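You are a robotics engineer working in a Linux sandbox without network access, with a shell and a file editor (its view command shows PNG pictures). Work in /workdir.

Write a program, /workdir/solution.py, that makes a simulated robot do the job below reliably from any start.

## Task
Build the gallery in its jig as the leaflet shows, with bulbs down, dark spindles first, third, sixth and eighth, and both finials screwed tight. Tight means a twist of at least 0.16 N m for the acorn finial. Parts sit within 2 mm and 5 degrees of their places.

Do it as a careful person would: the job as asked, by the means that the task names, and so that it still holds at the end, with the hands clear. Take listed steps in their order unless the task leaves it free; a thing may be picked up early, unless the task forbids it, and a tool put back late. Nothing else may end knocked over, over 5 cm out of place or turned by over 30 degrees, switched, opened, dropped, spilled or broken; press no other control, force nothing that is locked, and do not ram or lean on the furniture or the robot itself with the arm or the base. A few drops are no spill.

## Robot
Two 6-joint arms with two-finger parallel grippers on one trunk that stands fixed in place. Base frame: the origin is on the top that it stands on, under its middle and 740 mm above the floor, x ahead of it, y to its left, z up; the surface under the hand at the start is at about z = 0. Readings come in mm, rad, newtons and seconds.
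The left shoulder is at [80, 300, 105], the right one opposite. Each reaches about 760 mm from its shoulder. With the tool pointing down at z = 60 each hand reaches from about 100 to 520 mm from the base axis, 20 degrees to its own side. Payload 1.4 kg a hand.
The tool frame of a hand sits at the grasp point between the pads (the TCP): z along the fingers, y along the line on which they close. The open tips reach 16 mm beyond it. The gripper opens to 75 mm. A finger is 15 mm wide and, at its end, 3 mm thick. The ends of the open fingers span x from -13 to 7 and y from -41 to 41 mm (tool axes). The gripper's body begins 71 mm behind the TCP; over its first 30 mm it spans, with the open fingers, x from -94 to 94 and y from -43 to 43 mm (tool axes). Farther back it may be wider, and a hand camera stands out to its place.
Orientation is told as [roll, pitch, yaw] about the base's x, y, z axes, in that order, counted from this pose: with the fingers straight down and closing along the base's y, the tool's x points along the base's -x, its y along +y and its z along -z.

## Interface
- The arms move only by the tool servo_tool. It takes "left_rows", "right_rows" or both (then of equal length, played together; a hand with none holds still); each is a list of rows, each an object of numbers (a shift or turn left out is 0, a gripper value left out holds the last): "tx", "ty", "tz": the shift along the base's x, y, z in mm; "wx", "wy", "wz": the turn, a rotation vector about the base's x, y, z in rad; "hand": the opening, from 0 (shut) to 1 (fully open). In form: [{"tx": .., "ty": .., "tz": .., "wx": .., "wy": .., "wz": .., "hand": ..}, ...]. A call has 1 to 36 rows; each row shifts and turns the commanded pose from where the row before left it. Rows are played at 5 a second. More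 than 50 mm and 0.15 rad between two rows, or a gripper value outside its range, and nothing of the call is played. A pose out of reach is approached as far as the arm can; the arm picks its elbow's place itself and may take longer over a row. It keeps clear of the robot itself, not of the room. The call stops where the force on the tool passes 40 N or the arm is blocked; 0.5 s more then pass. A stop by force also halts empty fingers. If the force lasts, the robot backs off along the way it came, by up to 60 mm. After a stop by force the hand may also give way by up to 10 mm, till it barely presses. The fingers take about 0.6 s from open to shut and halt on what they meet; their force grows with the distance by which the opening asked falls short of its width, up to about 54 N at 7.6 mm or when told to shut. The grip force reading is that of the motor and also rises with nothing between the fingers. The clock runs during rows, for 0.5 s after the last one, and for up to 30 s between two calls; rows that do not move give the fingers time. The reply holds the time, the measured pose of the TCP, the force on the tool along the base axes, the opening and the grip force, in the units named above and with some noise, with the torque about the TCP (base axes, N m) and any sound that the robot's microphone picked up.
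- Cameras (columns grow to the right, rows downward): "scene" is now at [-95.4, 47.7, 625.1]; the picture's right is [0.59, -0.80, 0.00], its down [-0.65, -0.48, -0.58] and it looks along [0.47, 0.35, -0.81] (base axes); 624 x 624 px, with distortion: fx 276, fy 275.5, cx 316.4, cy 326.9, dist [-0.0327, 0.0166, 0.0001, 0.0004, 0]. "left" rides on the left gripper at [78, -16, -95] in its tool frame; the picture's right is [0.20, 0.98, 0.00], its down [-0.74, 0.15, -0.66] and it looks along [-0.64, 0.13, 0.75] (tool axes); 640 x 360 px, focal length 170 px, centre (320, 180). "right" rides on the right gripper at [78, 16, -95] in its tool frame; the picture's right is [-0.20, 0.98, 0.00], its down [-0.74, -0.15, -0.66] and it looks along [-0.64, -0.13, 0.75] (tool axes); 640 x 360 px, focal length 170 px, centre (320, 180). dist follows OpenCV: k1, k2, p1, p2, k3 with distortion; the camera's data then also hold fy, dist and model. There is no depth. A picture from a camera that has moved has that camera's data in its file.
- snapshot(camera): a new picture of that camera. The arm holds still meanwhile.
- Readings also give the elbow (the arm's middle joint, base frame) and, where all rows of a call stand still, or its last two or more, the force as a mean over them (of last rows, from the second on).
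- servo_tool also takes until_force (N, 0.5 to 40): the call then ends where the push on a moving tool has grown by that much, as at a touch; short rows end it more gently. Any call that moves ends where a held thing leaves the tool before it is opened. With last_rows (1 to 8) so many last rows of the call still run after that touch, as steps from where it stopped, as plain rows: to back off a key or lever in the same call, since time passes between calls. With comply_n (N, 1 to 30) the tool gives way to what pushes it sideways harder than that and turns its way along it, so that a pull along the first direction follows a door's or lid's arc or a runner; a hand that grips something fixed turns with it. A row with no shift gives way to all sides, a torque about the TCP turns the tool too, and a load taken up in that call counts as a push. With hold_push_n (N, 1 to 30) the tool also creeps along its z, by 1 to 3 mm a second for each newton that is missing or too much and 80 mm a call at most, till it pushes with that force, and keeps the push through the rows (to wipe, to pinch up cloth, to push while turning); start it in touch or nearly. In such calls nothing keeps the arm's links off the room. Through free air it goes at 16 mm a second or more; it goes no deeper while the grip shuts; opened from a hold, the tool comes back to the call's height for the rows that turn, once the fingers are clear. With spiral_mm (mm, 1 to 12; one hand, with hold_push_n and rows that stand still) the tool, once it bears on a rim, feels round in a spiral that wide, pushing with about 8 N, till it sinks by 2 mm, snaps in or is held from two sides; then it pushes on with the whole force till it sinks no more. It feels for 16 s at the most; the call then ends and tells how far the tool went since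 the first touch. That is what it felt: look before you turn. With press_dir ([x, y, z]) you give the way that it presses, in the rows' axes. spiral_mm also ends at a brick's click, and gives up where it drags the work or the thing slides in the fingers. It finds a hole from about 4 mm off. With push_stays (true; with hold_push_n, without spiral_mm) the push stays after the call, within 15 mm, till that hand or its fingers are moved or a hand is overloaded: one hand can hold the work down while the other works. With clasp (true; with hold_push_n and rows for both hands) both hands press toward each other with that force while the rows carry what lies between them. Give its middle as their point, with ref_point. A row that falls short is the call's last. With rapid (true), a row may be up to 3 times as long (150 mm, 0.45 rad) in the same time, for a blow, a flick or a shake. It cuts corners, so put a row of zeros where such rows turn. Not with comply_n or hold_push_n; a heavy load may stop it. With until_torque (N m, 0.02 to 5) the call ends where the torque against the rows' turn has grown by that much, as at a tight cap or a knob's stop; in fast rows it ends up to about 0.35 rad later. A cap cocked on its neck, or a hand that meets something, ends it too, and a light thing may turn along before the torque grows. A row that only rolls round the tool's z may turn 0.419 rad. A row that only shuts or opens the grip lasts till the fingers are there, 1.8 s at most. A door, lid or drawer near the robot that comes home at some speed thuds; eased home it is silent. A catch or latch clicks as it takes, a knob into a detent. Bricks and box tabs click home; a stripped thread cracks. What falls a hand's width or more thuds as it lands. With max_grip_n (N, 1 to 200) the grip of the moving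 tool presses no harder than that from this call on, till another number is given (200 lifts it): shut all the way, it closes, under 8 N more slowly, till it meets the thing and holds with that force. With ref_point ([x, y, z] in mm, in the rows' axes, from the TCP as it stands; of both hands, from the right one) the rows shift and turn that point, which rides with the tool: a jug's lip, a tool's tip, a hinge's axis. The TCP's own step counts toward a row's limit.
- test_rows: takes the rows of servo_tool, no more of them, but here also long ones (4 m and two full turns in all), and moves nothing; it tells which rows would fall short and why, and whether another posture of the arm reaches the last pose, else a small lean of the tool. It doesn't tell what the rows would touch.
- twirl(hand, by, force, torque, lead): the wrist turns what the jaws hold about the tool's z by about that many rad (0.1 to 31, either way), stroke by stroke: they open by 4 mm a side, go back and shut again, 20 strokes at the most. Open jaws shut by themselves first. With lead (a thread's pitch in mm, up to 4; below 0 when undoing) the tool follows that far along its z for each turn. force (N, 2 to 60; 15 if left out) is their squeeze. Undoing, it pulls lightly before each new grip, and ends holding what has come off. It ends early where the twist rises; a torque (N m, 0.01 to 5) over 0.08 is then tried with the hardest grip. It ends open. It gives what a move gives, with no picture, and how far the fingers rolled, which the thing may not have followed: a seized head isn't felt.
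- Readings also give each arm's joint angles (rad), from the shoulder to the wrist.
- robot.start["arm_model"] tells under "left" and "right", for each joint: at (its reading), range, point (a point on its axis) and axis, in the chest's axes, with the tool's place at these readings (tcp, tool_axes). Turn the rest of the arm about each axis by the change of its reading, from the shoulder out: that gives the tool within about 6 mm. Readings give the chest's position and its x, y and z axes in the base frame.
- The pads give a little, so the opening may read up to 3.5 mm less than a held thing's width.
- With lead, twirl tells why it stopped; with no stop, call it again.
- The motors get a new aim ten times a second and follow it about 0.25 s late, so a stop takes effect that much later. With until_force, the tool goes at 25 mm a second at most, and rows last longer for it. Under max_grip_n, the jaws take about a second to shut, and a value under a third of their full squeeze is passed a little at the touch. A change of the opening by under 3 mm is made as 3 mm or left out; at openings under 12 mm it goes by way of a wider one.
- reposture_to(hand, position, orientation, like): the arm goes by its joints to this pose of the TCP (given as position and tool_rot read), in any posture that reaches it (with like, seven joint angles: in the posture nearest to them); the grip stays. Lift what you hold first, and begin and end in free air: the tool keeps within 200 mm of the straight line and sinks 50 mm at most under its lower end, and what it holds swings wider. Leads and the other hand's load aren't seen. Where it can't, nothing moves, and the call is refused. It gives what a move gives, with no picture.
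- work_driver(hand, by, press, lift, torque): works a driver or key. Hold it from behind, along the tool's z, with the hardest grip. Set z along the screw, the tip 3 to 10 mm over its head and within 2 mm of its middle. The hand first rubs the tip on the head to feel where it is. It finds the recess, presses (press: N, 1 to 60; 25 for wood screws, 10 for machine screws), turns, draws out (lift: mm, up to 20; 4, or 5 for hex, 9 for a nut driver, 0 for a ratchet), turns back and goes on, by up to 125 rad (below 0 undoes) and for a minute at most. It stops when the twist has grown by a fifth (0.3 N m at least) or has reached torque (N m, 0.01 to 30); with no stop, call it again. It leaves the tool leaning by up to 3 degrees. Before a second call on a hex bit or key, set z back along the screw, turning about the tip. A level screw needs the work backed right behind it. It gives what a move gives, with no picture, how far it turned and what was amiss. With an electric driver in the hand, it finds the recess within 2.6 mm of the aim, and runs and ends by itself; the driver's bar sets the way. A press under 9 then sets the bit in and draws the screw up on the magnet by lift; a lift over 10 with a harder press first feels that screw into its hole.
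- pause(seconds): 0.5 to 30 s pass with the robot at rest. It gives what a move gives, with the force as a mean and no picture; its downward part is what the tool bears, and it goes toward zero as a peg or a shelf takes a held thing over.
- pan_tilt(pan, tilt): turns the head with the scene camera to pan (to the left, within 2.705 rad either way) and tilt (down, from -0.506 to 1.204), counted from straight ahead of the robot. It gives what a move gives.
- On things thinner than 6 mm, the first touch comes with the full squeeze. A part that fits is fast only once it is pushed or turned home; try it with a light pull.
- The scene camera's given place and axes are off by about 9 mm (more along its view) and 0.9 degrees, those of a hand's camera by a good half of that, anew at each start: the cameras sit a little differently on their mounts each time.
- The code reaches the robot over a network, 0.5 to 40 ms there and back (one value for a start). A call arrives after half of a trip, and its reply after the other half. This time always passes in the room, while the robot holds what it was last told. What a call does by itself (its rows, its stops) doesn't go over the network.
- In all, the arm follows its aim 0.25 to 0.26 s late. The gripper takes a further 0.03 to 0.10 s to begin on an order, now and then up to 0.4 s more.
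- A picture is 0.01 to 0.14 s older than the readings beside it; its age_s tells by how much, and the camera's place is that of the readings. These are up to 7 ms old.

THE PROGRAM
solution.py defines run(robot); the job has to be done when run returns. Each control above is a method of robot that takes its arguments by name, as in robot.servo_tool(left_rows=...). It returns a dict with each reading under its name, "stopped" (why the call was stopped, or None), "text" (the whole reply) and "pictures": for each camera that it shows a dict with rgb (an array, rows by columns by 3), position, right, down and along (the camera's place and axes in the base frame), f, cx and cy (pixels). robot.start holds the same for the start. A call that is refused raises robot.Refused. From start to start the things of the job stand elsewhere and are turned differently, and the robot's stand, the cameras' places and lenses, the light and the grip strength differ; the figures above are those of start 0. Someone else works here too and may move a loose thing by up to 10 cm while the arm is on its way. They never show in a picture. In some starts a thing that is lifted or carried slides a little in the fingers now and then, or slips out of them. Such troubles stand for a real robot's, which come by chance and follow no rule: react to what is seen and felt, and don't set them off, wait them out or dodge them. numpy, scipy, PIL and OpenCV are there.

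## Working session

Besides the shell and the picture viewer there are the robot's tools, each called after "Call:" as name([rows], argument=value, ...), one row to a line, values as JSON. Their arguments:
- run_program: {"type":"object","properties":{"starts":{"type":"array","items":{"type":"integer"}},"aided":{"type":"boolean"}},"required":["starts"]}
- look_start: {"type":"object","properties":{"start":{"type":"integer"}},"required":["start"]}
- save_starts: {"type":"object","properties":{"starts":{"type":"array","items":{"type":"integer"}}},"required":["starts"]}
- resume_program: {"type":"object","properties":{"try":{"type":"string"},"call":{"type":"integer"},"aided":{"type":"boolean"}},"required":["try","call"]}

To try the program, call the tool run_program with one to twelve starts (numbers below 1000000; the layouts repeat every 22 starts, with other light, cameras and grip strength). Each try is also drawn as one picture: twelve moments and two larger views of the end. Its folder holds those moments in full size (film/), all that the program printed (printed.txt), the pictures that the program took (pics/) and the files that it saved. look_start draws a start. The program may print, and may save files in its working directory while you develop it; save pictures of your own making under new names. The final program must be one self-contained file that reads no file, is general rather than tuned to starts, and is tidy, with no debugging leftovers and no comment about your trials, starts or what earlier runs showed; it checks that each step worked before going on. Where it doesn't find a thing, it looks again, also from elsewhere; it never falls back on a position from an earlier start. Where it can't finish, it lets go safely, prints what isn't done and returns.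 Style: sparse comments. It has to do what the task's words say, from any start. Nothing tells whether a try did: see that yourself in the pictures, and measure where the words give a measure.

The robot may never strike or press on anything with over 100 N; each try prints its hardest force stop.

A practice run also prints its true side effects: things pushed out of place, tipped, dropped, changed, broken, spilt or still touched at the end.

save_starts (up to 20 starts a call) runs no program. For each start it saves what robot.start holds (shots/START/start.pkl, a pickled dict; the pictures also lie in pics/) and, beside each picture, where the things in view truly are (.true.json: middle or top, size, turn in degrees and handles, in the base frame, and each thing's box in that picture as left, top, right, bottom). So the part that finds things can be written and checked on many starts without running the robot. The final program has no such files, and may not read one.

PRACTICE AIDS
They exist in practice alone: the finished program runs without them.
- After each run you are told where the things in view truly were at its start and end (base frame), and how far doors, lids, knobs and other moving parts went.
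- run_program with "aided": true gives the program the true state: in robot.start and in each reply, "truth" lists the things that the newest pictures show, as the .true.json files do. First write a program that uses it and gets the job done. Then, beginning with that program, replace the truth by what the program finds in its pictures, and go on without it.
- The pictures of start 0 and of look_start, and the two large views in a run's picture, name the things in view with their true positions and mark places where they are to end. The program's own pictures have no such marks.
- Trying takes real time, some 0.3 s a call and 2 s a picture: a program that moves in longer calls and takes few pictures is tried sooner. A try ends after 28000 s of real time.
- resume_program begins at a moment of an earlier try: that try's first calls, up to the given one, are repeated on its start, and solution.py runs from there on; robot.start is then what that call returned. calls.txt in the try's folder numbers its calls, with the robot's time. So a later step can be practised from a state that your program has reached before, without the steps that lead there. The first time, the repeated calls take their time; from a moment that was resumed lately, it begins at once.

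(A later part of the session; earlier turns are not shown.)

```bash
cd /workdir && python dev/brief.py 038_start221; grep PICK runs/038_start221/log.txt
```

```text
== 038_start221
 survey  call 50 t 161 fo t10 p9 l8 m92; sp t10 p4 l5 m98; sp t20 p4 l5 m87; sp t10 p4 l5 m92; sp t10 p4 l5 m89; sp t20 p4 l5 m95; sp t10 p5 l5 m94; sp t20 p4 l5 m95; sp t30 p4 l5 m94; po t30 p24 l9 m93; po~ t-60 STOP p2 l4 m83; po t20 p18 l5 m81; INSPECT n11 max 1.0 1.1 to t10 p6 l5 m92;
 fi t20 b-0.3 p4 l5 m97; left tilt 10 span 3.30 tw 0.17 0.24 0.37 0.45
 fi t40 b1.3 p6 l5 m75; left tilt 0 span 4.05 tw 0.30 0.36 0.32 0.38 INSPECT n14 max 1.0 1.0
PICK leaflet [590. 327. 133.] axis [-0.01 -1.   -0.  ] lean 0 rating 0.95 100 100 100 100 84 100 100 100 6.6s
PICK foot rail [328. 548.  62.] axis [-1.  0. -0.] lean 0 rating 0.93 95 96 96 87 92 96 96 7.3s
PICK top rail [288. 625.  17.] axis [ 1.    0.07 -0.  ] lean 0 rating 0.87 84 70 97 88 89 94 92 92 6.8s
PICK board [329. 643.   5.] axis [ 1.   -0.01  0.  ] lean 0 rating 0.90 90 81 100 93 89 92 82 100 6.3s
PICK finial [375. 681.  25.] axis [-0.01 -0.    1.  ] lean 0 rating 0.93 98 92 93 97 88 96 97 17.6s
PICK finial [376. 681.  25.] axis [-0.01 -0.    1.  ] lean 0 rating 0.94 98 97 94 97 89 93 98 96 92 93 22.0s
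PICK finial [478. 764.  25.] axis [-0.01 -0.    1.  ] lean 0 rating 0.95 99 98 99 92 89 96 95 98 99 22.2s
PICK finial [478. 764.  25.] axis [-0.01 -0.01  1.  ] lean 1 rating 0.94 97 98 98 93 87 95 96 97 99 92 90 94 24.9s
PICK post [273. 748.  39.] axis [-0. -0.  1.] lean 0 rating 0.88 95 92 91 88 87 100 64 90 30.8s
PICK post [273. 748.  39.] axis [-0. -0.  1.] lean 0 rating 0.89 96 94 91 85 88 100 67 87 89 93 90 54.0s
PICK post [341. 819.  11.] axis [ 0.01 -1.   -0.01] lean 91 rating 0.77 82 80 74 82 75 71 69 72 68 81 80 84 74 85 33.9s
PICK post [341. 819.  11.] axis [-0.01  1.    0.01] lean 89 rating 0.77 83 80 73 80 76 73 67 72 68 85 78 84 74 83 85 64 83 36.1s
PICK post [ 36. 609.  30.] axis [-0.   -0.01  1.  ] lean 0 rating 0.83 86 85 81 85 11.6s
PICK post [ 36. 609.  30.] axis [-0.   -0.01  1.  ] lean 0 rating 0.85 86 84 84 86 87 87 88 14.9s
```

```bash
cd /workdir && ls -la --time-style=full-iso runs/038_start111 | head -40; cat runs/038_start111/log.txt | tail -20; tail -5 runs/038_start111/calls.txt; cat runs/038_start111/printed.txt | tail; for d in runs/038*; do echo $d; tail -1 $d/calls.txt; tail -1 $d/log.txt; done
```

```text
total 7240
drwxr-xr-x   4 agent agent   4096 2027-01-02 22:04:08.198657158 +0000 .
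drwxr-xr-x 115 agent agent   4096 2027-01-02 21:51:20.183038485 +0000 ..
drwxr-xr-x   2 agent agent   4096 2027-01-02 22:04:07.590657129 +0000 .link
-rw-r--r--   1 agent agent   1601 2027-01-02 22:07:07.194665715 +0000 log.txt
-rw-r--r--   1 agent agent 201796 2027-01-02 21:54:21.422586883 +0000 ov001.jpg
-rw-r--r--   1 agent agent 191105 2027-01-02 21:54:24.678706185 +0000 ov002.jpg
-rw-r--r--   1 agent agent 193634 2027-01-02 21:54:27.675513020 +0000 ov003.jpg
-rw-r--r--   1 agent agent 207247 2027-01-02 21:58:14.798640263 +0000 ov004.jpg
-rw-r--r--   1 agent agent 183556 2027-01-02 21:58:17.710640402 +0000 ov005.jpg
-rw-r--r--   1 agent agent 194777 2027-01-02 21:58:20.507156696 +0000 ov006.jpg
-rw-r--r--   1 agent agent 192263 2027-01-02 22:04:03.442656931 +0000 ov007.jpg
-rw-r--r--   1 agent agent 170689 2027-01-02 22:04:06.139498658 +0000 ov008.jpg
-rw-r--r--   1 agent agent 170965 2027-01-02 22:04:08.202672402 +0000 ov009.jpg
drwxr-xr-x   2 agent agent   4096 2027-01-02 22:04:07.586685754 +0000 pics
-rw-r--r--   1 agent agent      0 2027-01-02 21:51:08.254619872 +0000 printed.txt
-rw-r--r--   1 agent agent   6062 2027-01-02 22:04:07.102657105 +0000 q.txt
-rw-r--r--   1 agent agent 106755 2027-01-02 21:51:06.073505260 +0000 solution.py
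-rw-r--r--   1 agent agent 629089 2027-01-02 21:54:20.318629054 +0000 st001.pk
-rw-r--r--   1 agent agent 611094 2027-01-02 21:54:23.374629200 +0000 st002.pk
-rw-r--r--   1 agent agent 628352 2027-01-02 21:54:26.950629371 +0000 st003.pk
-rw-r--r--   1 agent agent 636016 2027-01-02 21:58:13.398640196 +0000 st004.pk
-rw-r--r--   1 agent agent 604135 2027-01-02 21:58:16.750640356 +0000 st005.pk
-rw-r--r--   1 agent agent 623544 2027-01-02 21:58:19.662640496 +0000 st006.pk
-rw-r--r--   1 agent agent 610247 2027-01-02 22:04:02.446656883 +0000 st007.pk
-rw-r--r--   1 agent agent 597378 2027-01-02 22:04:05.502657029 +0000 st008.pk
-rw-r--r--   1 agent agent 595448 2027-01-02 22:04:07.674657133 +0000 st009.pk
PICK leaflet [588. 326. 133.] axis [-0. -1. -0.] lean 0 rating 0.91 100 100 100 100 79 100 100 85 6.5s
PICK foot rail [329. 547.  62.] axis [-1.    0.01  0.  ] lean 0 rating 0.81 78 91 89 68 88 87 78 7.2s
PICK top rail [288. 625.  17.] axis [-1.   -0.07  0.  ] lean 0 rating 0.69 68 60 73 75 90 80 38 59 6.5s
  look 1 [26] t61 [ 0.1  0.5 -0.5 -1.5 -0.2  0.2] ji91 fo84 le86 
  look 2 [28] t63 [-0.3 -0.3  0.3 -1.3  0.6  1.3] ji100 fo82 le100 
  look 3 [30] t66 [-0.7  0.2 -0.2  4.   3.2 -0.7] fo83 
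PICK top rail [288. 625.  17.] axis [-1.   -0.07 -0.  ] lean 0 rating 0.74 68 63 73 77 90 80 38 61 100 86 69 6.6s
PICK board [329. 642.   5.] axis [ 1.   -0.01 -0.  ] lean 0 rating 0.75 71 57 83 77 83 87 57 99 73 79 49 8.7s
PICK finial [376. 681.  25.] axis [-0. -0.  1.] lean 0 rating 0.89 77 76 83 90 92 85 94 98 98 96 89 25.6s
  look 4 [32] t99 [ 1.1 -0.6 -1.  -2.8  0.3 -0.1] ji76 fo84 to87 le93 bo82 
  look 5 [34] t102 [-0.1 -0.5  0.4 -0.7 -0.7  2.9] fo92 to72 bo57 
  look 6 [36] t104 [-0.4 -0.4 -0.7 -2.4  2.8 -4.9] fo76 to66 bo47 
PICK finial [376. 681.  25.] axis [-0.01 -0.    1.  ] lean 0 rating 0.90 82 79 80 90 92 86 93 98 98 96 91 93 92 91 27.1s
PICK finial [478. 764.  25.] axis [-0.01 -0.    1.  ] lean 1 rating 0.89 49 95 93 84 83 95 94 90 96 97 98 94 29.3s
  look 7 [38] t138 [ 0.9 -0.6 -0.2 -3.4 -4.1 -1.5] fo86 to85 fi95 le58 bo100 
  look 8 [40] t141 [ 0.2 -0.3 -0.4 -1.1  0.4 -0.6] fi96 bo68 
  look 9 [42] t142 [-0.1  0.1  0.2  0.5 -0.3  0.4] fi92 bo62 
PICK finial [478. 764.  25.] axis [-0.02 -0.    1.  ] lean 1 rating 0.89 44 93 93 86 79 95 94 91 97 97 98 94 92 95 93 32.7s
runs/038_start111
PICK finial [478. 764.  25.] axis [-0.02 -0.    1.  ] lean 1 rating 0.89 44 93 93 86 79 95 94 91 97 97 98 94 92 95 93 32.7s
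runs/038_start120
PICK post [297. 754.  39.] axis [-0.   -0.01  1.  ] lean 0 rating 0.81 92 70 91 55 69 69 64 84 88 88 90 91 56.1s
runs/038_start200
PICK post [172. 456.  30.] axis [ 0. -0.  1.] lean 0 rating 0.79 87 90 62 69 83 82 14.6s
runs/038_start202
  look 9 [42] t148 [-1.2  0.4 -0.1 -1.5  1.8 -3.3] fo86 to71 fi96 fi94 bo56 
runs/038_start204
PICK post [213. 736.  39.] axis [ 0. -0.  1.] lean 0 rating 0.89 96 100 90 89 90 86 93 84 88 23.3s
runs/038_start205
PICK post [230. 788.  39.] axis [ 0. -0.  1.] lean 0 rating 0.85 92 92 94 59 93 84 94 71 87 95 78 93 92 53.2s
runs/038_start208
  look 9 [44] t150 [-0.4  0.3 -0.   0.7  1.  -0.2] to77 fi93 fi100 bo88 
runs/038_start214
PICK post [281. 763.  39.] axis [-0.   -0.01  1.  ] lean 1 rating 0.86 97 67 88 82 89 94 69 79 96 86 93 89 28.1s
runs/038_start216
  look 9 [42] t148 [-0.6  0.3  0.4  0.1 -0.2  1.1] fo87 to78 bo93 
runs/038_start218
  look 9 [42] t149 [-0.5  0.5  0.1  1.1  0.2  1.8] to32 fi90 bo42 
runs/038_start220
PICK post [181. 734.  39.] axis [-0. -0.  1.] lean 0 rating 0.86 93 100 80 79 81 85 96 88 93 24.9s
runs/038_start221
825 1393.0 s servo_tool
INSPECT fl 0.2 0.3 | s1 0.3 0.2 | s2 0.4 -0.1 | s3 0.4 -0.1 | s4 0.4 -0.2 | s5 0.2 -0.1 | s6 0.3 -0.2 | s7 0.3 -0.2 | s8 0.3 -0.3 | e1 1.0 0.6 | e2 0.9 0.2 | tl 1.0 -0.1 | f1 0.5 0.7 | f2 0.4 1.0tail: cannot open 'runs/038_start111/calls.txt' for reading: No such file or directory
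tail: cannot open 'runs/038_start111/calls.txt' for reading: No such file or directory
tail: cannot open 'runs/038_start120/calls.txt' for reading: No such file or directory
tail: cannot open 'runs/038_start200/calls.txt' for reading: No such file or directory
tail: cannot open 'runs/038_start202/calls.txt' for reading: No such file or directory
tail: cannot open 'runs/038_start204/calls.txt' for reading: No such file or directory
tail: cannot open 'runs/038_start205/calls.txt' for reading: No such file or directory
tail: cannot open 'runs/038_start208/calls.txt' for reading: No such file or directory
tail: cannot open 'runs/038_start214/calls.txt' for reading: No such file or directory
tail: cannot open 'runs/038_start216/calls.txt' for reading: No such file or directory
tail: cannot open 'runs/038_start218/calls.txt' for reading: No such file or directory
tail: cannot open 'runs/038_start220/calls.txt' for reading: No such file or directory
```

```bash
cd /workdir && cat src/c_vision.py src/g_search.py
```

```text
# ---------------------------------------------------------------- pictures

class View:
    """A picture with the pose of its camera, and the state of the arm that took it."""

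    def __init__(self, picture, arm=None):
        self.rgb, self.f, self.arm = picture['rgb'], picture['f'], arm
        self.centre = np.array([picture['cx'], picture['cy']]) - 0.35
        if 'dist' in picture:
            ideal = np.array([[self.f, 0, picture['cx']], [0, self.f, picture['cy']], [0, 0, 1]])
            real = ideal.copy()
            real[1, 1] = picture['fy']
            self.rgb = cv2.undistort(self.rgb, real, np.array(picture['dist']), None, ideal)
        u, _, v = np.linalg.svd(np.array([picture['right'], picture['down'], picture['along']]).T)
        self.T = pose(picture['position'], u @ v)
        soft = cv2.GaussianBlur(self.rgb.astype(np.float32), (0, 0), 0.6) + 40
        self.tones = cv2.transform(soft, np.array([[0.33, 0.33, 0.33], [1.2, -1.2, 0], [0.45, 0.45, -0.9]], np.float32))
        self.light = np.log((soft[..., 1] + 2 * soft[..., 2]) / 3 - 15)  # on wood, red is the first to burn out
        self.mask, self.maps = np.zeros(self.rgb.shape[:2], np.uint8), {}
        if arm is not None:
            self.state = arm.q, arm.sense, arm.width

    @property
    def eye(self):
        return self.T[:3, 3]

    def project(self, points):
        v = (points - self.eye) @ self.T[:3, :3]
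        return self.centre + self.f * v[..., :2] / np.maximum(v[..., 2:], 1), v[..., 2]

    def onto(self, pixels, z):
        """Where the sight lines of these pixels meet the level z."""
        rays = np.c_[(pixels - self.centre) / self.f, np.ones(len(pixels))] @ self.T[:3, :3].T
        return self.eye + rays * ((z - self.eye[2]) / np.minimum(rays[:, 2], -1e-6))[:, None]

    def shows(self, pixels, depth):
        high, wide = self.mask.shape
        x, y = pixels[..., 0], pixels[..., 1]
        ok = (depth > 20) & (x > 3) & (x < wide - 4) & (y > 3) & (y < high - 4)
        i = np.where(ok[..., None], pixels + 0.5, 0).astype(int)
        return ok & (self.mask[i[..., 1], i[..., 0]] == 0)

    def paint(self, image, hull, value):
        pixels, depth = self.project(hull)
        if depth.max() > 5:
            cv2.fillConvexPoly(image, cv2.convexHull(np.clip(pixels, -9e3, 9e3).round().astype(np.int32)), value)

    def cover(self, hulls, margin):
        """Masks these convex bodies out."""
        self.mask[:], self.maps = 0, {}
        for hull in hulls:
            self.paint(self.mask, hull, 1)
        self.mask = cv2.dilate(self.mask, np.ones((2 * margin + 1,) * 2, np.uint8))

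    def sample(self, image, pixels):
        pixels = pixels.astype(np.float32)
        return cv2.remap(image, pixels[..., 0], pixels[..., 1], cv2.INTER_LINEAR, borderMode=cv2.BORDER_REPLICATE)

    def flow(self, points, about):
        """How the points move in the picture under a twist about a point."""
        R = self.T[:3, :3]
        v = (points - self.eye) @ R
        J = self.f * (R.T[:2] - (v[:, :2] / v[:, 2:])[..., None] * R.T[2]) / v[:, 2, None, None]
        return np.concatenate([J, np.cross((points - about)[:, None], J)], 2)

    def seek(self, edges, reach):
        """How far along its normal each edge truly lies, and how strong it is there."""
        count = int(reach.max() * 2) + 4
        k, normal = np.arange(-count, count + 1) * 0.5, edges.normal[:, None]
        across = edges.pixels[:, None] + k[:, None] * normal
        profile = sum(self.sample(self.tones, across + a * normal[..., ::-1] * [1, -1]) for a in (-0.8, 0, 0.8)) / 3
        slope, k = profile[:, 2:] - profile[:, :-2], k[2:-2]
        e = norm(slope) / profile[..., 0].mean(1)[:, None]
        e[(edges.kind[:, None] == Shape.HOLE) & (slope[..., 0] < 0)] = 0
        before, at, after, reach = e[:, :-2], e[:, 1:-1], e[:, 2:], reach[:, None]
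        peak = (at >= before) & (at > after) & (np.abs(k) <= reach + 0.25)
        merit = peak * at / (at + 0.1) * np.exp(-0.5 * (k / reach) ** 2)
        i = np.arange(len(e)), merit.argmax(1)
        offset = k[i[1]] + 0.25 * (before[i] - after[i]) / np.minimum(before[i] - 2 * at[i] + after[i], -1e-6)
        return np.where(peak[i], offset, 9), at[i] * peak[i]

    def lines(self):
        """The strength of the thinned edges, and the direction of their normals."""
        if 0 not in self.maps:
            gx, gy = (cv2.Sobel(self.tones, cv2.CV_32F, i, 1 - i, scale=0.125) / self.tones[..., :1] for i in (1, 0))
            xx, xy, yy = dot(gx, gx), dot(gx, gy), dot(gy, gy)
            total, angle = xx + yy, np.arctan2(*(cv2.GaussianBlur(m, (0, 0), 1) for m in (2 * xy, xx - yy))) / 2
            slope = [(np.sqrt(total) * part(angle) * 1e4).astype(np.int16) for part in (np.cos, np.sin)]
            ridge = (cv2.Canny(*slope, 150, 150, L2gradient=True) > 0) & (self.mask == 0)
            self.maps[0] = ridge * total / (total + 0.035 ** 2), angle
        return self.maps[0]

    def edge_map(self, blur):
        """The edges, blurred, for eight directions."""
        if blur not in self.maps:
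            strength, angle = self.lines()
            shares = [np.square(np.cos(angle - k * np.pi / 8)) for k in range(8)]
            layers = np.array([cv2.GaussianBlur(strength * cv2.pow(share, 6), (0, 0), blur) for share in shares])
            self.maps[blur] = (np.minimum(layers * (2.5 * blur), 1) * 255).astype(np.uint8)
        return self.maps[blur]

    def support(self, pixels, normal, blur):
        high, wide = self.mask.shape
        way = np.round(np.arctan2(normal[..., 1], normal[..., 0]) / np.pi * 8).astype(int) % 8
        x, y = np.clip(pixels[..., 0] + 0.5, 0, wide - 1), np.clip(pixels[..., 1] + 0.5, 0, high - 1)
        return self.edge_map(blur)[way, y.astype(int), x.astype(int)] / 255

    def batches(self, shape, poses):
        """Those of many poses that may be in view: their numbers, and their axes and places before the camera."""
        pixels, depth = self.project(poses[:, :3, 3])
        beyond = (np.abs(pixels - self.centre) - self.centre).max(1) * depth / self.f
        near = np.nonzero((depth > 20) & (beyond < shape.radius))[0]
        for first in range(0, len(near), 3000):
            local = (inv(self.T) @ poses[near[first:first + 3000]]).astype(np.float32)
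            yield near[first:first + 3000], local[:, :3, :3], local[:, None, :3, 3]

    def moments(self, shape, poses):
        """For each pose: the joint spread of a turned part's normals and of the brightness seen there, and its weight."""
        spread, total = np.zeros((len(poses), 4, 4)), np.zeros(len(poses))
        for i, R, p in self.batches(shape, poses):
            points, normals = shape.skin[:, :3] @ R.transpose(0, 2, 1) + p, shape.skin[:, 3:] @ R.transpose(0, 2, 1)
            pixels, far = self.centre + self.f * points[..., :2] / np.maximum(points[..., 2:], 1), norm(points)
            facing = -dot(points, normals) / far
            weight = self.shows(pixels, points[..., 2]) * (facing > 0.2) * facing * np.minimum(200 / far, 1.5) ** 2
            values = np.dstack([shape.skin[:, 3:] + 0 * normals, self.sample(self.light, pixels)])
            total[i] = weight.sum(1)
            values -= weight[:, None] @ values / (total[i, None, None] + 1e-6)
            spread[i] = values.transpose(0, 2, 1) @ (values * weight[..., None])
        return spread, total

    def merit(self, shape, poses, blur, every):
        """The support for a shape's edges at each of many poses, and the weight of the edges in view."""
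        out = np.zeros((2, len(poses)))
        for i, R, p in self.batches(shape, poses):
            points, normal, kind = shape.edges(-(p @ R)[:, 0], every)
            points, normal = points @ R.transpose(0, 2, 1) + p, normal @ R.transpose(0, 2, 1)
            pixels = self.centre + self.f * points[..., :2] / np.maximum(points[..., 2:], 1)
            weight = self.shows(pixels, points[..., 2]) * Shape.WEIGHT[kind]
            out[:, i] = dot(weight, self.support(pixels, normal, blur)), weight.sum(1)
        return out * every / shape.count * np.minimum(300 / norm(poses[:, :3, 3] - self.eye), 1.5)

    def hunt(self, edges, flow, cov, rng):
        """Random search, coarse to fine, for the twist that lays the edges on the picture."""
        root = np.linalg.cholesky(cov + 1e-12 * np.eye(6))
        i = rng.permutation(len(flow))[:300]
        flow = flow[i] @ root
        spread = np.sqrt((flow ** 2).sum((1, 2)).mean())
        tries = rng.normal(size=(3000, 6))
        for k, blur in enumerate([b for b in (5, 3) if b < spread * 0.7] + [2, 2, 1, 1, 1]):
            pixels = edges.pixels[i] + (tries @ flow.reshape(-1, 6).T).reshape(len(tries), -1, 2)
            merit = self.support(pixels, edges.normal[i], blur).mean(1) - 0.002 * (tries ** 2).sum(1)
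            best = tries[np.argsort(-merit)[:30]]
            tries = np.vstack([best, np.repeat(best, 25, 0) + rng.normal(size=(750, 6)) * 0.3 * 0.65 ** k])
        return root @ best[0]


class Edges:
    """Edge points as a view shows them, without those that something hides."""

    def __init__(self, view, points, normal, kind, ok):
        self.points, self.kind = points[ok], kind[ok]
        self.pixels = view.project(self.points)[0]
        self.normal = unit((normal[ok] @ view.T[:3, :3])[:, :2])

    def __len__(self):
        return len(self.points)

    @classmethod
    def of(cls, view, shape, T, blockers):
        eye = carry(inv(T), view.eye)
        points, normal, kind = shape.edges(eye)
        if not shape.boxes:
            beside = points + 0.8 * normal
            kind[(kind == Shape.RIM) & shape.hides(eye, 2 * beside - eye)] = Shape.CREASE
        points = carry(T, points)
        ok = view.shows(*view.project(points)) & (kind != Shape.UNSEEN)
        rays = unit(points - view.eye)
        for other, place in [(shape, T), *blockers]:
            to = carry(place, other.middle) - view.eye
            i = np.nonzero(ok & (to @ to - (rays @ to) ** 2 < other.radius ** 2))[0]
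            if len(i):
                back = inv(place)
                ok[i] = ~other.hides(carry(back, view.eye), carry(back, points[i]), -0.25 if place is T else 0.3)
        return cls(view, points, normal @ T[:3, :3].T, kind, ok)

    @classmethod
    def of_fingers(cls, view, T, width):
        lines = []
        for sign in (-1, 1):
            inside = width / 2 - sign * carry(inv(T), view.eye)[1]
            for path, seen in ((FINGER_FRONT, True), (FINGER_BACK, inside > 5), (FINGER_INNER, inside < -3)):
                path = carry(T, on_finger(path, sign, width))
                lines += [(a + (b - a) * f, b - a) for a, b in zip(path, path[1:]) if seen for f in np.linspace(0.1, 0.9, 8)]
        points, tangent = np.array(lines).transpose(1, 0, 2)
        return cls(view, points, np.cross(tangent, points - view.eye), np.zeros(len(points), int), np.ones(len(points), bool))


def evidence(edges, rows, offset, strength, miss, tolerance):
    """Information matrix and vector of a twist, less what a bias common to all edges could explain."""
    weight = (strength > 0.03) * strength / (strength + 0.1) / (1 + (miss / tolerance) ** 2) ** 2
    weight *= Shape.WEIGHT[edges.kind]
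    weight /= 0.4 ** 2 * (1 + weight.sum() / 80)
    A = np.c_[rows, edges.normal, edges.kind == Shape.RIM, edges.kind == Shape.HOLE]
    H, g = A.T @ (weight[:, None] * A), A.T @ (weight * offset)
    bias = np.linalg.inv(H[6:, 6:] + np.diag(np.array([0.12, 0.12, 0.25, 0.3]) ** -2))
    return H[:6, :6] - H[:6, 6:] @ bias @ H[6:, :6], g[:6] - H[:6, 6:] @ bias @ g[6:]


def agreement(edges, strength, miss):
    weight = Shape.WEIGHT[edges.kind]
    return weight @ ((strength > 0.03) & (np.abs(miss) < 0.9)) / weight.sum()


# ---------------------------------------------------------------- finding things in pictures

TABLE, REACH = np.array([(-60, -330), (740, 920)]), 670
LEVELS = {'board': BOARD_TOP, 'stand': BOARD_TOP, 'jig': JIG_TOP}
SMALL = ('spindle', 'post', 'finial')


def lying(tilt, radius, middle):
    return pose(Z * radius) @ spin(Y * tilt) @ pose(Z * -middle)


# How things rest: a small one on whatever is under it, a large one above the table.
RESTS = {'spindle': [lying(0, 39, 39), lying(1.59, 7.7, 39)],
         'post': [lying(0, 30, 30), lying(1.57, 11.7, 30)],
         'finial': [lying(0, 14, 14), lying(1.57, 13.7, 14), lying(1.91, 12.9, 14)],
         'foot rail': [pose(), pose(Z * BOARD_TOP)], 'top rail': [pose(), pose(Z * BOARD_TOP)]}


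def on_table(points):
    near = norm(np.c_[points[:, 0], np.abs(points[:, 1])] - base_of(1)[:2]) < REACH
    return near & (np.abs(points[:, :2] - TABLE.mean(0)) < np.ptp(TABLE, axis=0) / 2).all(1)


def around(spot, radius):
    return lambda points: norm(points[:, :2] - spot[:2]) < radius


def level(things, points):
    """The height of the table, or of the board or jig on it, under these points."""
    z = np.zeros(len(points))
    for thing in things:
        if thing.kind in LEVELS:
            inside = np.abs(carry(inv(thing.T), points * [1, 1, 0]))[:, :2] < thing.shape.boxes[0][1, :2]
            z[inside.all(1)] = LEVELS[thing.kind]
    return z


def corners(T, solid, grow):
    drum = [(np.cos(a), np.sin(a), z) for a in np.arange(8) * np.pi / 4 for z in (-1, 1)]
    return carry(T, solid[:3] + (solid[3:6] + grow) * np.array(drum if solid[6] else list(product((-1, 1), repeat=3))))


def mask_known(view, things):
    """Hides the robot and the known things from a search, but not what stands on them."""
    known = np.zeros_like(view.mask)
    for thing in sorted(things, key=lambda t: t.kind not in LEVELS):
        for k, solid in enumerate(thing.shape.solids):
            view.paint(known, corners(thing.T, solid, 2.5), 1)
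            if k == 0 and thing.kind in LEVELS:
                view.paint(known, corners(thing.T, solid, -3)[1::2] + 3 * Z, 0)
    for solid in FRAME:
        view.paint(known, corners(pose(), solid, 6), 1)
    view.mask, view.maps = view.mask | known, {}


def tone(views, point):
    """Brightness, redness and yellowness at a point, as most views show them."""
    tones = [view.sample(view.tones, view.project(point)[0][None, None])[0, 0]
             for view in views if view.shows(*view.project(point))]
    return np.median([(t[0], t[1] / t[0], t[2] / t[0]) for t in tones] or [(0, 0, 0)], axis=0)


def roundness(shape, poses, views):
    """How much better the form of a turned part explains the light and shade at each pose than beyond its ends."""
    shares = []
    for slide in np.array([0, -1.5, 1.5]) * shape.radius:
        spread, total = map(sum, zip(*(view.moments(shape, poses @ pose(Z * slide)) for view in views)))
        light = np.linalg.solve(spread[:, :3, :3] + 0.1 * EYE, spread[:, :3, 3:])[..., 0]
        shares.append(dot(light, spread[:, :3, 3]) / (spread[:, 3, 3] + 0.02 * total + 0.1))
    return shares[0] - np.maximum(*shares[1:])


def blob_seeds(views, things, rests, wanted, rng):
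    """Rows (x, y, yaw, rest, rise, pitch) around the spots where edges of all directions gather."""
    x, y = np.meshgrid(*(np.arange(lo, hi, 5) for lo, hi in TABLE.T))
    points = np.c_[x.ravel(), y.ravel(), np.zeros(x.size)]
    points[:, 2] = level(things, points) + 18
    got, seen = 0, 0
    for view in views:
        pixels, depth = view.project(points)
        shown = view.shows(pixels, depth)
        column, row = np.where(shown, pixels.T + 0.5, 0).astype(int)
        got, seen = got + shown * np.sort(view.edge_map(5)[:, row, column], 0)[:5].mean(0), seen + shown
    lively = (got / (seen + 0.5) * wanted(points)).astype(np.float32)
    peaks = np.nonzero((lively > 0) & (lively == cv2.dilate(lively.reshape(x.shape), np.ones((7, 7))).ravel()))[0]
    if not len(peaks):
        return np.zeros((0, 6))
    count = min(50000, 8000 * len(peaks))
    spots = points[rng.choice(peaks[np.argsort(-lively[peaks])[:30]], count), :2] + rng.normal(size=(count, 2)) * 14
    propped = (rng.random((count, 1)) < 0.3) * rng.normal((4, 0), (4, 0.3), (count, 2))
    return np.c_[spots, rng.uniform(-np.pi, np.pi, count), rng.integers(len(rests), size=count), propped]


def line_seeds(views, shape, rests, wanted, rng):
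    """Such rows that each lay a level edge of the shape on an edge in a picture."""
    marks, rows = shape.marks[(np.abs(shape.marks[:, 5]) < 0.01) & (shape.marks[:, 12] == Shape.CREASE)], []
    for view in views:
        strength, angle = view.lines()
        row, column = np.nonzero(strength > 0.5)
        k = rng.choice(np.arange(len(row)), 150000 // len(views) * (len(row) > 0))
        mark, rest = rng.choice(marks, len(k)), rng.integers(len(rests), size=len(k))
        pixels, normal, z = np.c_[column[k], row[k]], angle[row[k], column[k]], mark[:, 2] + rests[rest, 2, 3]
        a, b = view.onto(pixels, z), view.onto(pixels + np.c_[-np.sin(normal), np.cos(normal)], z)
        yaw = heading((b - a).T) - heading(mark[:, 3:5].T) + np.pi * rng.integers(2, size=len(k))
        origin = a[:, :2] @ [1, 1j] - mark[:, :2] @ [1, 1j] * np.exp(1j * yaw)
        rows.append(np.c_[origin.real, origin.imag, yaw, rest, np.zeros((len(k), 2))])
    rows = np.vstack(rows)
    return rng.permutation(rows[on_table(rows) & wanted(rows)])[:40000]


def search(kind, views, things, wanted, rng):
    """Where a shape's edges fit the views, the best first: merit, pose and its doubt. wanted tells where to seek."""
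    shape, rests, small = SHAPES[kind], np.array(RESTS.get(kind, [pose()])), kind in SMALL

    def posed(rows):
        x, y, yaw, rest, rise, pitch = rows.T
        c, s, cp, sp = np.cos(yaw), np.sin(yaw), np.cos(pitch), np.sin(pitch)
        rest = rests[rest.astype(int)]
        R = np.moveaxis([[c * cp, -s, c * sp], [s * cp, c, s * sp], [-sp, 0 * c, cp]], 2, 0)
        T, middle = rest.copy(), rest[:, :3] @ np.r_[shape.middle, 1] * small
        T[:, :3, 3] -= middle
        T[:, :3] = R @ T[:, :3]
        T[:, :3, 3] += middle + np.c_[x, y, rise + level(things, rows[:, :3]) * small]
        return T

    def merit(rows, blur, edges, shaded=small):
        poses, every = posed(rows), max(1, shape.count // edges)
        got, seen = sum(view.merit(shape, poses, blur, every) for view in views)
        value = got / (seen + 0.2) + (0.45 * roundness(shape, poses, views) if shaded else 0)
        return value * np.where(rows[:, 5] == 0, 1, 0.88) * wanted(rows)

    rows = blob_seeds(views, things, rests, wanted, rng) if small else line_seeds(views, shape, rests, wanted, rng)
    if not len(rows):
        return []
    rows = rows[np.argsort(-merit(rows, 2 if small else 3, 70, False))[:8000]]
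    rows = rows[np.argsort(-merit(rows, 2, 70))] if small else rows
    for keep, blur, mm in ((500, 2, 5), (250, 2, 4), (120, 2, 3), (70, 1, 2), (40, 1, 1.5), (30, 1, 1), (30, 1, 0.6)):
        rows = rows[:10 * keep]
        cells = np.c_[rows[:, :2] // 14, rows[:, 3], rows[:, 5] == 0, np.round(posed(rows)[:, :2, 2 * small] / 0.7)]
        rows = rows[np.sort(np.unique(cells, axis=0, return_index=True)[1])][:keep]
        steps = rng.normal(size=(len(rows), 24, 6)) * [1, 1, 1 / shape.radius, 0, 0.6, 0.03] * rng.choice((0.4, 1, 3), (24, 1))
        steps[rows[:, 5] == 0, :, 4:] = 0
        if not small:
            steps[:, 16:] = 10 * steps[:, 16:, :1] * np.c_[np.cos(rows[:, 2]), np.sin(rows[:, 2]), 0 * rows[:, :4]][:, None]
        steps[:, 0] = 0
        tries = rows[:, None] + mm * steps
        merits = merit(tries.reshape(-1, 6), blur, 70 if keep > 70 else 200).reshape(len(rows), -1)
        order = np.argsort(-merits.max(1))
        rows = tries[order, merits.argmax(1)[order]]
    room, inner, found = Room(things), shape.middle + (shape.cloud[::3] - shape.middle) * 0.8, []
    for value, row, T in zip(merits.max(1)[order], rows, posed(rows)):
        _, red, yellow = tone(views, carry(T, shape.middle))
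        if value > 0.1 and (kind != 'finial' or yellow > 0.12 and red > 0.3) and room.clearance(carry(T, inner)) > -1:
            found.append((value, T, resting(shape, T, 3, row[5] != 0) if small else doubt(4, 0.2, 0.001, 0.02)))
    return found


def resting(shape, T, mm, propped=False):
    """The doubt in the pose of a turned part that rests within some mm of T."""
    R, flat_out = T[:3, :3], lean(T) > 0.8
    angles = (0.15, 0.15) if propped else (0.12, 0.08 if shape is SHAPES['finial'] else 0.02) if flat_out else (0.01, 0.01)
    M = lever(-R @ shape.middle) @ np.block([[EYE, 0 * EYE], [0 * EYE, R]])
    return M @ np.diag(np.array([mm, mm, 2.5 if propped else 0.4, *angles, 1e-4]) ** 2) @ M.T
```

```bash
cd /workdir && cat src/h_scout.py src/d_world.py
```

```text
# ---------------------------------------------------------------- looking about

# Bearing from straight ahead to the arm's own side, radius, height, tilt, roll, sway and opening.
SURVEY = {'left': [(0, 280, 210, 0.35, 0, 0, 75), (-0.9, 300, 210, 0.35, -0.7, 0, 30), (-0.7, 300, 210, 0.35, 1.2, -0.3, 75),
                   (-0.1, 320, 210, 0.4, -1.3, 0.3, 50), (0.2, 230, 290, 0.8, -0.3, 0, 75), (0.6, 300, 210, 0.35, -1.2, 0, 50),
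                   (0.7, 380, 200, 0.42, 0.4, 0, 30), (0.9, 200, 200, 0.3, 0, 0, 75), (1.3, 380, 200, 0.42, 0.2, 0, 75),
                   (1.7, 330, 210, 0.35, -1.1, 0.3, 50)],
          'right': [(0, 280, 210, 0.35, 0, 0, 75), (-0.9, 300, 210, 0.35, -0.7, 0, 30), (-0.7, 300, 210, 0.35, 1.2, -0.3, 75),
                    (-0.4, 230, 290, 0.8, -0.3, 0, 75), (-0.1, 320, 210, 0.4, -1.3, 0.3, 50)]}
PARK = {'left': (1.0, 220, 220, 0.45, 0, 0), 'right': (0, 240, 450, 1.3, 0, 0)}
GONE = 0.45


def stance(side, bearing, radius, z, tilt, roll, sway):
    R = turn(Z * bearing * side)
    return pose(base_of(side) + R @ X * radius + Z * z, R @ turn(Y * -tilt) @ turn(X * sway * side) @ turn(Z * roll * side) @ DOWN)


def outlooks(arm, room, spot, aside, distance):
    """Free poses of a hand that points at a spot, the best first."""
    for more, share, tilt in product((0, 50, 100), (1, 0.6, 0.3, 0), np.arange(0.25, 1.05, 0.1)):
        R = turn(Z * (heading(spot - base_of(arm.side)) + aside * share)) @ turn(Y * -tilt) @ DOWN
        H = pose(spot - R[:, 2] * (more + max(distance, (110 - spot[2]) / np.cos(tilt))), R)
        if leeway(arm.aim(H)) > 0.06 and room.hand_clearance(H, arm.side, FULL_OPEN) > 20:
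            yield H


def rating(sights):
    """The mean match over some sights."""
    match, share = np.array([*sights, (0, 0.05)]).T
    return match @ share / share.sum()


class Scout:
    """Moves the arms through free air and keeps track of where things are."""

    def __init__(self, robot):
        self.robot, self.world = robot, World()
        self.arms = [Arm(robot, self.world, name) for name in ('left', 'right')]
        self.active = self.arms[0]

    def new(self, kind):
        return self.world.enlist(Thing(kind))

    def known(self, *but):
        return [t for t in self.world.things if t.arm is None and t not in but]

    def room(self, arm, *but, more=()):
        return Room([*self.known(*but), *more], [other for other in self.arms if other not in (arm, self.active)])

    def park(self, arm):
        self.travel(arm, stance(arm.side, *PARK[arm.name]))

    def use(self, arm):
        """Parks the other arm. An arm's first pictures tell how it truly stands."""
        if arm is not self.active:
            self.park(self.active)
            self.active = arm
        if not arm.ready:
            sights = [sight for view in self.sweep(arm) for sight in self.world.review(view, self.known() + [None]).values()]
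            arm.ready = rating(sights) > SEEN

    def try_travel(self, arm, T, width=None):
        """Returns whether there was a free way to T."""
        goal, width = arm.aim(T), width if arm.held is None else None
        load = [] if arm.held is None else [carry(arm.held.T, arm.held.shape.cloud[::2])]
        legs = leeway(goal) > 0 and route(arm, self.room(arm), goal, {round(width or arm.width), round(arm.width)}, load)
        for k, leg in enumerate(legs or []):
            if leg and not arm.follow(leg, 1 if 0 < k < len(legs) - 1 else 0.7, width=width if k == 1 else None):
                raise Trouble('the arm was stopped on its way')
        if legs:
            arm.relax()
        return bool(legs)

    def travel(self, arm, T, width=None):
        if not self.try_travel(arm, T, width):
            raise Trouble('there is no free way for the arm')

    def study(self, view):
        seen = self.world.absorb(view, self.world.things)
        for thing in self.world.things:
            thing.match, thing.share = seen.get(thing, (0, 0))
        return view

    def look(self, arm):
        return self.study(arm.snapshot())

    def shown(self, base):
        """Whether the last picture shows a thing, and what sits on it, where they are believed to be."""
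        return rating((t.match, t.share) for t in self.known() if t.base is base) > GONE

    def glance(self, arm, base):
        """The same for a new picture, without learning from it: the same view over again tells nothing new."""
        memory = self.world.remember()
        self.look(arm)
        there = self.shown(base)
        self.world.recall(memory)
        return there

    def sweep(self, arm):
        """Pictures of the whole table from high above it."""
        return [arm.snapshot() for *way, width in SURVEY[arm.name] if self.try_travel(arm, stance(arm.side, *way), width)]

    def peek(self, arm, spot, asides, distance=110):
        """Pictures of a spot from close by, each from as far to that side as the arm can go."""
        views = []
        for aside in asides:
            with suppress(Trouble):
                if any(self.try_travel(arm, H, FULL_OPEN) for H in outlooks(arm, self.room(arm), spot, aside, distance)):
                    views.append(self.look(arm))
        return views

    def pick_out(self, thing, views, wanted):
        """Gives a thing the pose that fits the views best. Returns its match and share in each view."""
        world, thing.T = self.world, None
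        for view in views:
            world.review(view, [])
            mask_known(view, self.known())
        before, tried, best = world.remember(), [], (0, world.remember(), {})
        for merit, T, cov in search(thing.kind, views, self.known(), wanted, world.rng):
            middle = carry(T, thing.shape.middle)
            if len(tried) < 4 and all(norm(middle - other) > 10 or abs(T[:3, 2] @ axis) < 0.9 for other, axis in tried):
                tried.append((middle, T[:3, 2]))
                world.put(thing, T, cov)
                sights = {view: sight for view in views for sight in world.review(view, [thing]).values()}
                score = rating(sights.values()) + 2 * merit
                if score > best[0] and abs(thing.middle[2] - middle[2]) < 6:
                    best = score, world.remember(), sights
                world.recall(before)
        world.recall(best[1])
        return best[2]

    def find(self, arm, thing, views, wanted=on_table):
        """Seeks a thing in the views, and makes sure of it from close by. New pictures are added to the views."""
        refused, small = [], thing.kind in SMALL

        def left_over(points):
            return np.all([on_table(points), wanted(points), *(~near(points) for near in refused)], axis=0)

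        for _ in range(4 if views else 0):
            sights = self.pick_out(thing, views, left_over)
            if thing.T is None or not small and rating(sights.values()) > 0.7:
                break
            spot, thing.T = thing.middle, None
            close = self.peek(arm, spot, (-0.8, 0, 0.8), 110 if small else 190)
            views += close
            sights = self.pick_out(thing, views, around(spot, 35 if small else 70))
            close = [view for view in close if view in sights]
            bonus = max(roundness(thing.shape, thing.T[None], close)[0], 0) - 0.12 if small and close else 0
            if rating(sorted(sights[view] for view in close)[-2:]) + bonus > SEEN:
                break
            thing.T = None
            refused.append(around(spot, 25))
        return thing.T is not None

    def find_from_above(self, things):
        """Finds large things with the head's camera."""
        view = View(self.robot.snapshot(camera='scene')['pictures']['scene'])
        for thing in things:
            for _, T, _ in search(thing.kind, [view], self.known(), on_table, self.world.rng)[:1]:
                self.world.put(thing, T, doubt(18, 0.2, 0.001, 0.025))

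    def locate(self, thing):
        """Finds a thing anew: near where it was last seen, else farther about, else all over the table and with either arm."""
        arm, spot = self.active, thing.last_seen
        if spot is not None:
            spot = np.r_[spot[:2], 20]
            views = self.peek(arm, spot, (-1, -0.3, 0.3, 1), 190)
            if self.find(arm, thing, views, around(spot, 170)):
                return
            ring = spot + 190 * spokes(8)
            views = views[:4] + [view for point in ring[on_table(ring)] for view in self.peek(arm, point, [0], 150)]
            if self.find(arm, thing, views, around(spot, 330)):
                return
        for arm in (arm, *(other for other in self.arms if other is not arm and arm.held is None), arm):
            self.use(arm)
            if self.find(arm, thing, self.sweep(arm)):
                return
        raise Trouble(f'the {thing.kind} is not to be found')

    def trace(self, base):
        """Finds a jig or a stand anew, with all that sits on it."""
        world, old = self.world, base.T
        riders = [(t, inv(old) @ t.T) for t in self.known(base) if t.base is base]
        base.lose()
        for rider, _ in riders:
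            rider.T = None
        try:
            self.locate(base)
        finally:
            if base.T is None:
                base.T = old
            if base.T[:3, 0] @ old[:3, 0] < 0:
                base.T = base.T @ flat(0, 0, 0, np.pi)
            for rider, local in riders:
                world.put(rider, base.T @ local, doubt(0.7, 0.3, 0.01, 0.005), on=rider.on)


# ---------------------------------------------------------------- what is known of arms and things

SEEN = 0.6


def doubt(xy, z, tilt, yaw):
    return np.diag(np.array([xy, xy, z, tilt, tilt, yaw]) ** 2)


class Thing:
    """A part. T is its pose in the base frame, or in the tool frame of the arm that holds it."""

    def __init__(self, kind):
        self.kind, self.shape, self.T = kind, SHAPES[kind], None
        self.arm = self.index = self.on = self.last_seen = None
        self.match = self.share = self.sunk = 0

    def correct(self, d):
        if self.T is not None:
            self.T = nudged(self.T, d)

    @property
    def place(self):
        return self.T if self.arm is None else self.arm.tool @ self.T

    @property
    def middle(self):
        return carry(self.place, self.shape.middle)

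    @property
    def pile(self):
        """This thing and those under it."""
        return [self] + ([] if self.on is None else self.on.pile)

    @property
    def base(self):
        return self.pile[-1]

    def lose(self):
        self.last_seen, self.T, self.arm, self.on, self.sunk = self.middle, None, None, None, 0


class Body:
    """How an arm truly stands for its readings: base, zeros, sag, play, slack and camera mount."""
    BASE, ZERO, SAG, PLAY, SLACK, MOUNT = (slice(k, k + 6) for k in range(0, 36, 6))
    SLACK_SIZE = 0.002

    def __init__(self, side):
        self.side, self.mount, self.q, self.sense = side, pose(), np.zeros(6), np.zeros(6)
        self.index, self.errors = None, np.zeros(36)
        self.errors[self.SAG] = [0, 0.0007, 0.0014, 0.003, 0.015, 0.01]

    def prior(self):
        free = float(self.side < 0)
        return np.diag(np.r_[8 * free + 0.01, 8 * free + 0.01, 4, 0.012, 0.02, 1e-5, 0.03 * free + 1e-5, [0.025] * 5,
                             1e-5, 0.0005, 0.0008, 0.003, 0.012, 0.015, 0.002, [0.0007] * 5, [self.SLACK_SIZE] * 6,
                             3.5, 3.5, 3.5, 0.007, 0.007, 0.007] ** 2)

    def correct(self, d):
        self.errors = self.errors + d

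    def stand(self):
        """The true pose of the frame in which the arm is read."""
        origin = base_of(self.side)
        return nudged(pose(origin), self.errors[self.BASE]) @ pose(-origin)

    def offsets(self, load):
        e = self.errors
        return e[self.ZERO] + e[self.SAG] * load + e[self.PLAY] * self.sense + e[self.SLACK]

    def true(self, q):
        """The tool's true pose at these readings, and its twist by the errors."""
        load = gravity(*chain(q + self.errors[self.ZERO], self.side))
        T, points, axes = chain(q + self.offsets(load), self.side)
        J = np.vstack([np.cross(axes, T[:3, 3] - points).T, axes.T])
        by_base = lever(T[:3, 3] - base_of(self.side))
        return self.stand() @ T, np.hstack([by_base, J, J * load, J * self.sense, J, np.zeros((6, 6))])

    @property
    def tool(self):
        return self.true(self.q)[0]

    def camera(self):
        T, J = self.true(self.q)
        C = T @ nudged(self.mount, self.errors[self.MOUNT])
        J = lever(C[:3, 3] - T[:3, 3]) @ J
        J[:, self.MOUNT] = both(T[:3, :3])
        return C, J

    def aim(self, T):
        """The readings at which the tool truly stands at T."""
        q = joints(inv(self.stand()) @ T, self.side)
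        return q - self.offsets(gravity(*chain(q, self.side)))


class World:
    """A Kalman filter over the arms' errors and the things' poses, fed with the edges in the hands' pictures."""

    def __init__(self):
        self.cov, self.owners = np.zeros((0, 0)), []
        self.rng = np.random.default_rng(0)

    @property
    def things(self):
        """The things whose place is known."""
        return [owner for owner in self.owners if isinstance(owner, Thing) and owner.T is not None]

    def enlist(self, owner, cov=np.zeros((6, 6))):
        n = len(self.cov)
        owner.index = slice(n, n + len(cov))
        self.cov = np.pad(self.cov, (0, len(cov)))
        self.cov[owner.index, owner.index] = cov
        self.owners.append(owner)
        return owner

    def remember(self):
        return self.cov.copy(), [dict(vars(owner)) for owner in self.owners]

    def recall(self, memory):
        self.cov = memory[0].copy()
        for owner, state in zip(self.owners, memory[1]):
            vars(owner).update(state)

    def put(self, thing, T, cov, arm=None, on=None):
        """Gives a thing a new pose, uncertain by cov and by as much as the thing that it sits on."""
        thing.T, thing.arm, thing.on, i = T, arm, on, thing.index
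        J = np.zeros((6, len(self.cov)))
        if on is not None:
            J[:, on.index] = lever(T[:3, 3] - on.T[:3, 3])
        rows = J @ self.cov
        self.cov[i], self.cov[:, i] = rows, rows.T
        self.cov[i, i] = rows @ J.T + cov

    def loosen(self, thing, cov):
        """Allows for a thing having moved, with all that sits on it."""
        J = np.zeros((len(self.cov), 6))
        for other in self.things:
            if thing in other.pile:
                J[other.index] = lever(other.T[:3, 3] - thing.T[:3, 3])
        self.cov += J @ cov @ J.T

    def fade(self, arm, keep):
        """An arm's slack is drawn anew as it moves."""
        i = arm.index.start + np.arange(36)[Body.SLACK]
        arm.errors = arm.errors.copy()
        arm.errors[Body.SLACK] *= keep
        self.cov[i] *= keep
        self.cov[:, i] *= keep
        self.cov[i, i] += (1 - keep ** 2) * Body.SLACK_SIZE ** 2

    def correct(self, d):
        for owner in self.owners:
            owner.correct(d[owner.index])

    def sighting(self, view, thing):
        """A thing's edges (for None the fingers'), their flow, and its twist before the camera by the errors."""
        arm = view.arm
        view.T, by_camera = arm.camera()
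        tool, by_tool = arm.true(arm.q)
        J = np.zeros((6, len(self.cov)))
        if thing is None:
            T, edges = tool, Edges.of_fingers(view, tool, arm.width)
            J[:, arm.index] = by_tool
        else:
            T = thing.place
            edges = Edges.of(view, thing.shape, T, [(t.shape, t.place) for t in self.things if t is not thing])
            J[:, thing.index] = np.eye(6) if thing.arm is None else both(tool[:3, :3])
            if thing.arm is not None:
                J[:, arm.index] = lever(T[:3, 3] - tool[:3, 3]) @ by_tool
        J[:, arm.index] -= lever(T[:3, 3] - view.eye) @ by_camera
        return edges, view.flow(edges.points, T[:3, 3]), J

    def solve(self, cov, facts, done):
        """The correction still due after the one done, and the new covariance."""
        info = sum(J.T @ H @ J for J, H, g in facts)
        cov = np.linalg.solve(np.eye(len(cov)) + cov @ info, cov)
        cov = (cov + cov.T) / 2
        return cov @ (sum(J.T @ g for J, H, g in facts) + info @ done) - done, cov

    def polish(self, view, targets, cov, done, reaches):
        """Iterated update from the nearest edges. Returns the correction, the covariance and each target's match."""
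        after, matches = cov, {}
        for most in reaches:
            seen = []
            for target in targets:
                edges, flow, J = self.sighting(view, target)
                if len(edges) >= 10:
                    rows = (edges.normal[..., None] * flow).sum(1)
                    reach = np.clip(1.3 + 2 * np.sqrt(dot(rows @ (J @ after @ J.T), rows)), 1.5, most)
                    seen.append((target, edges, J, rows, *view.seek(edges, reach), reach))
            if not seen:
                break
            step = np.zeros(len(cov))
            for k in range(4):
                facts = [(J, *evidence(edges, rows, offset, strength, offset - rows @ (J @ step), reach * (0.5 + 0.5 ** k)))
                         for _, edges, J, rows, offset, strength, reach in seen]
                step, after = self.solve(cov, facts, done)
            self.correct(step)
            done = done + step
            matches = {target: agreement(edges, strength, offset - rows @ (J @ step))
                       for target, edges, J, rows, offset, strength, _ in seen}
        return done, after, matches

    def absorb(self, view, targets):
        """Takes in what a picture shows of the targets. Returns for each one in view its match and the share in view."""
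        arm = view.arm
        blur = np.sqrt(np.diag(self.cov)[arm.index][Body.MOUNT][:3].max())
        view.T = arm.camera()[0]
        view.cover([carry(arm.tool, hull) for hull in arm.hulls()], 2 + int(blur * 1.5))
        sizes = {t: len(self.sighting(view, t)[0]) for t in targets}
        done, cov, matches, good = np.zeros(len(self.cov)), self.cov, {}, []
        for target in sorted((t for t in targets if sizes[t] >= 10), key=lambda t: (t is not None, -sizes[t])):
            edges, flow, J = self.sighting(view, target)
            if len(edges) < 10:
                continue
            C, start = J @ cov @ J.T, np.zeros(len(cov))
            if ((flow @ C) * flow).sum((1, 2)).mean() > 1.5 ** 2:
                start = cov @ J.T @ np.linalg.solve(C + 1e-12 * np.eye(6), view.hunt(edges, flow, C, self.rng))
                self.correct(start)
            step, after, match = self.polish(view, [target], cov, start, (3, 2))
            matches[target] = match.get(target, 0)
            if matches[target] > (0.72 if start.any() else SEEN):
                good.append(target)
                done, cov = done + step, after
            else:
                self.correct(-step)
        done, self.cov, final = self.polish(view, good, self.cov, done, (1.6, 1.6))
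        matches.update(final)
        view.T = arm.camera()[0]
        return {t: (match, sizes[t] / t.shape.count) for t, match in matches.items() if t is not None}

    def review(self, view, targets):
        """Absorbs an earlier picture."""
        arm = view.arm
        now = arm.q, arm.sense, arm.width
        arm.q, arm.sense, arm.width = view.state
        self.fade(arm, 0)
        seen = self.absorb(view, targets)
        self.fade(arm, 0)
        arm.q, arm.sense, arm.width = now
        return seen
```

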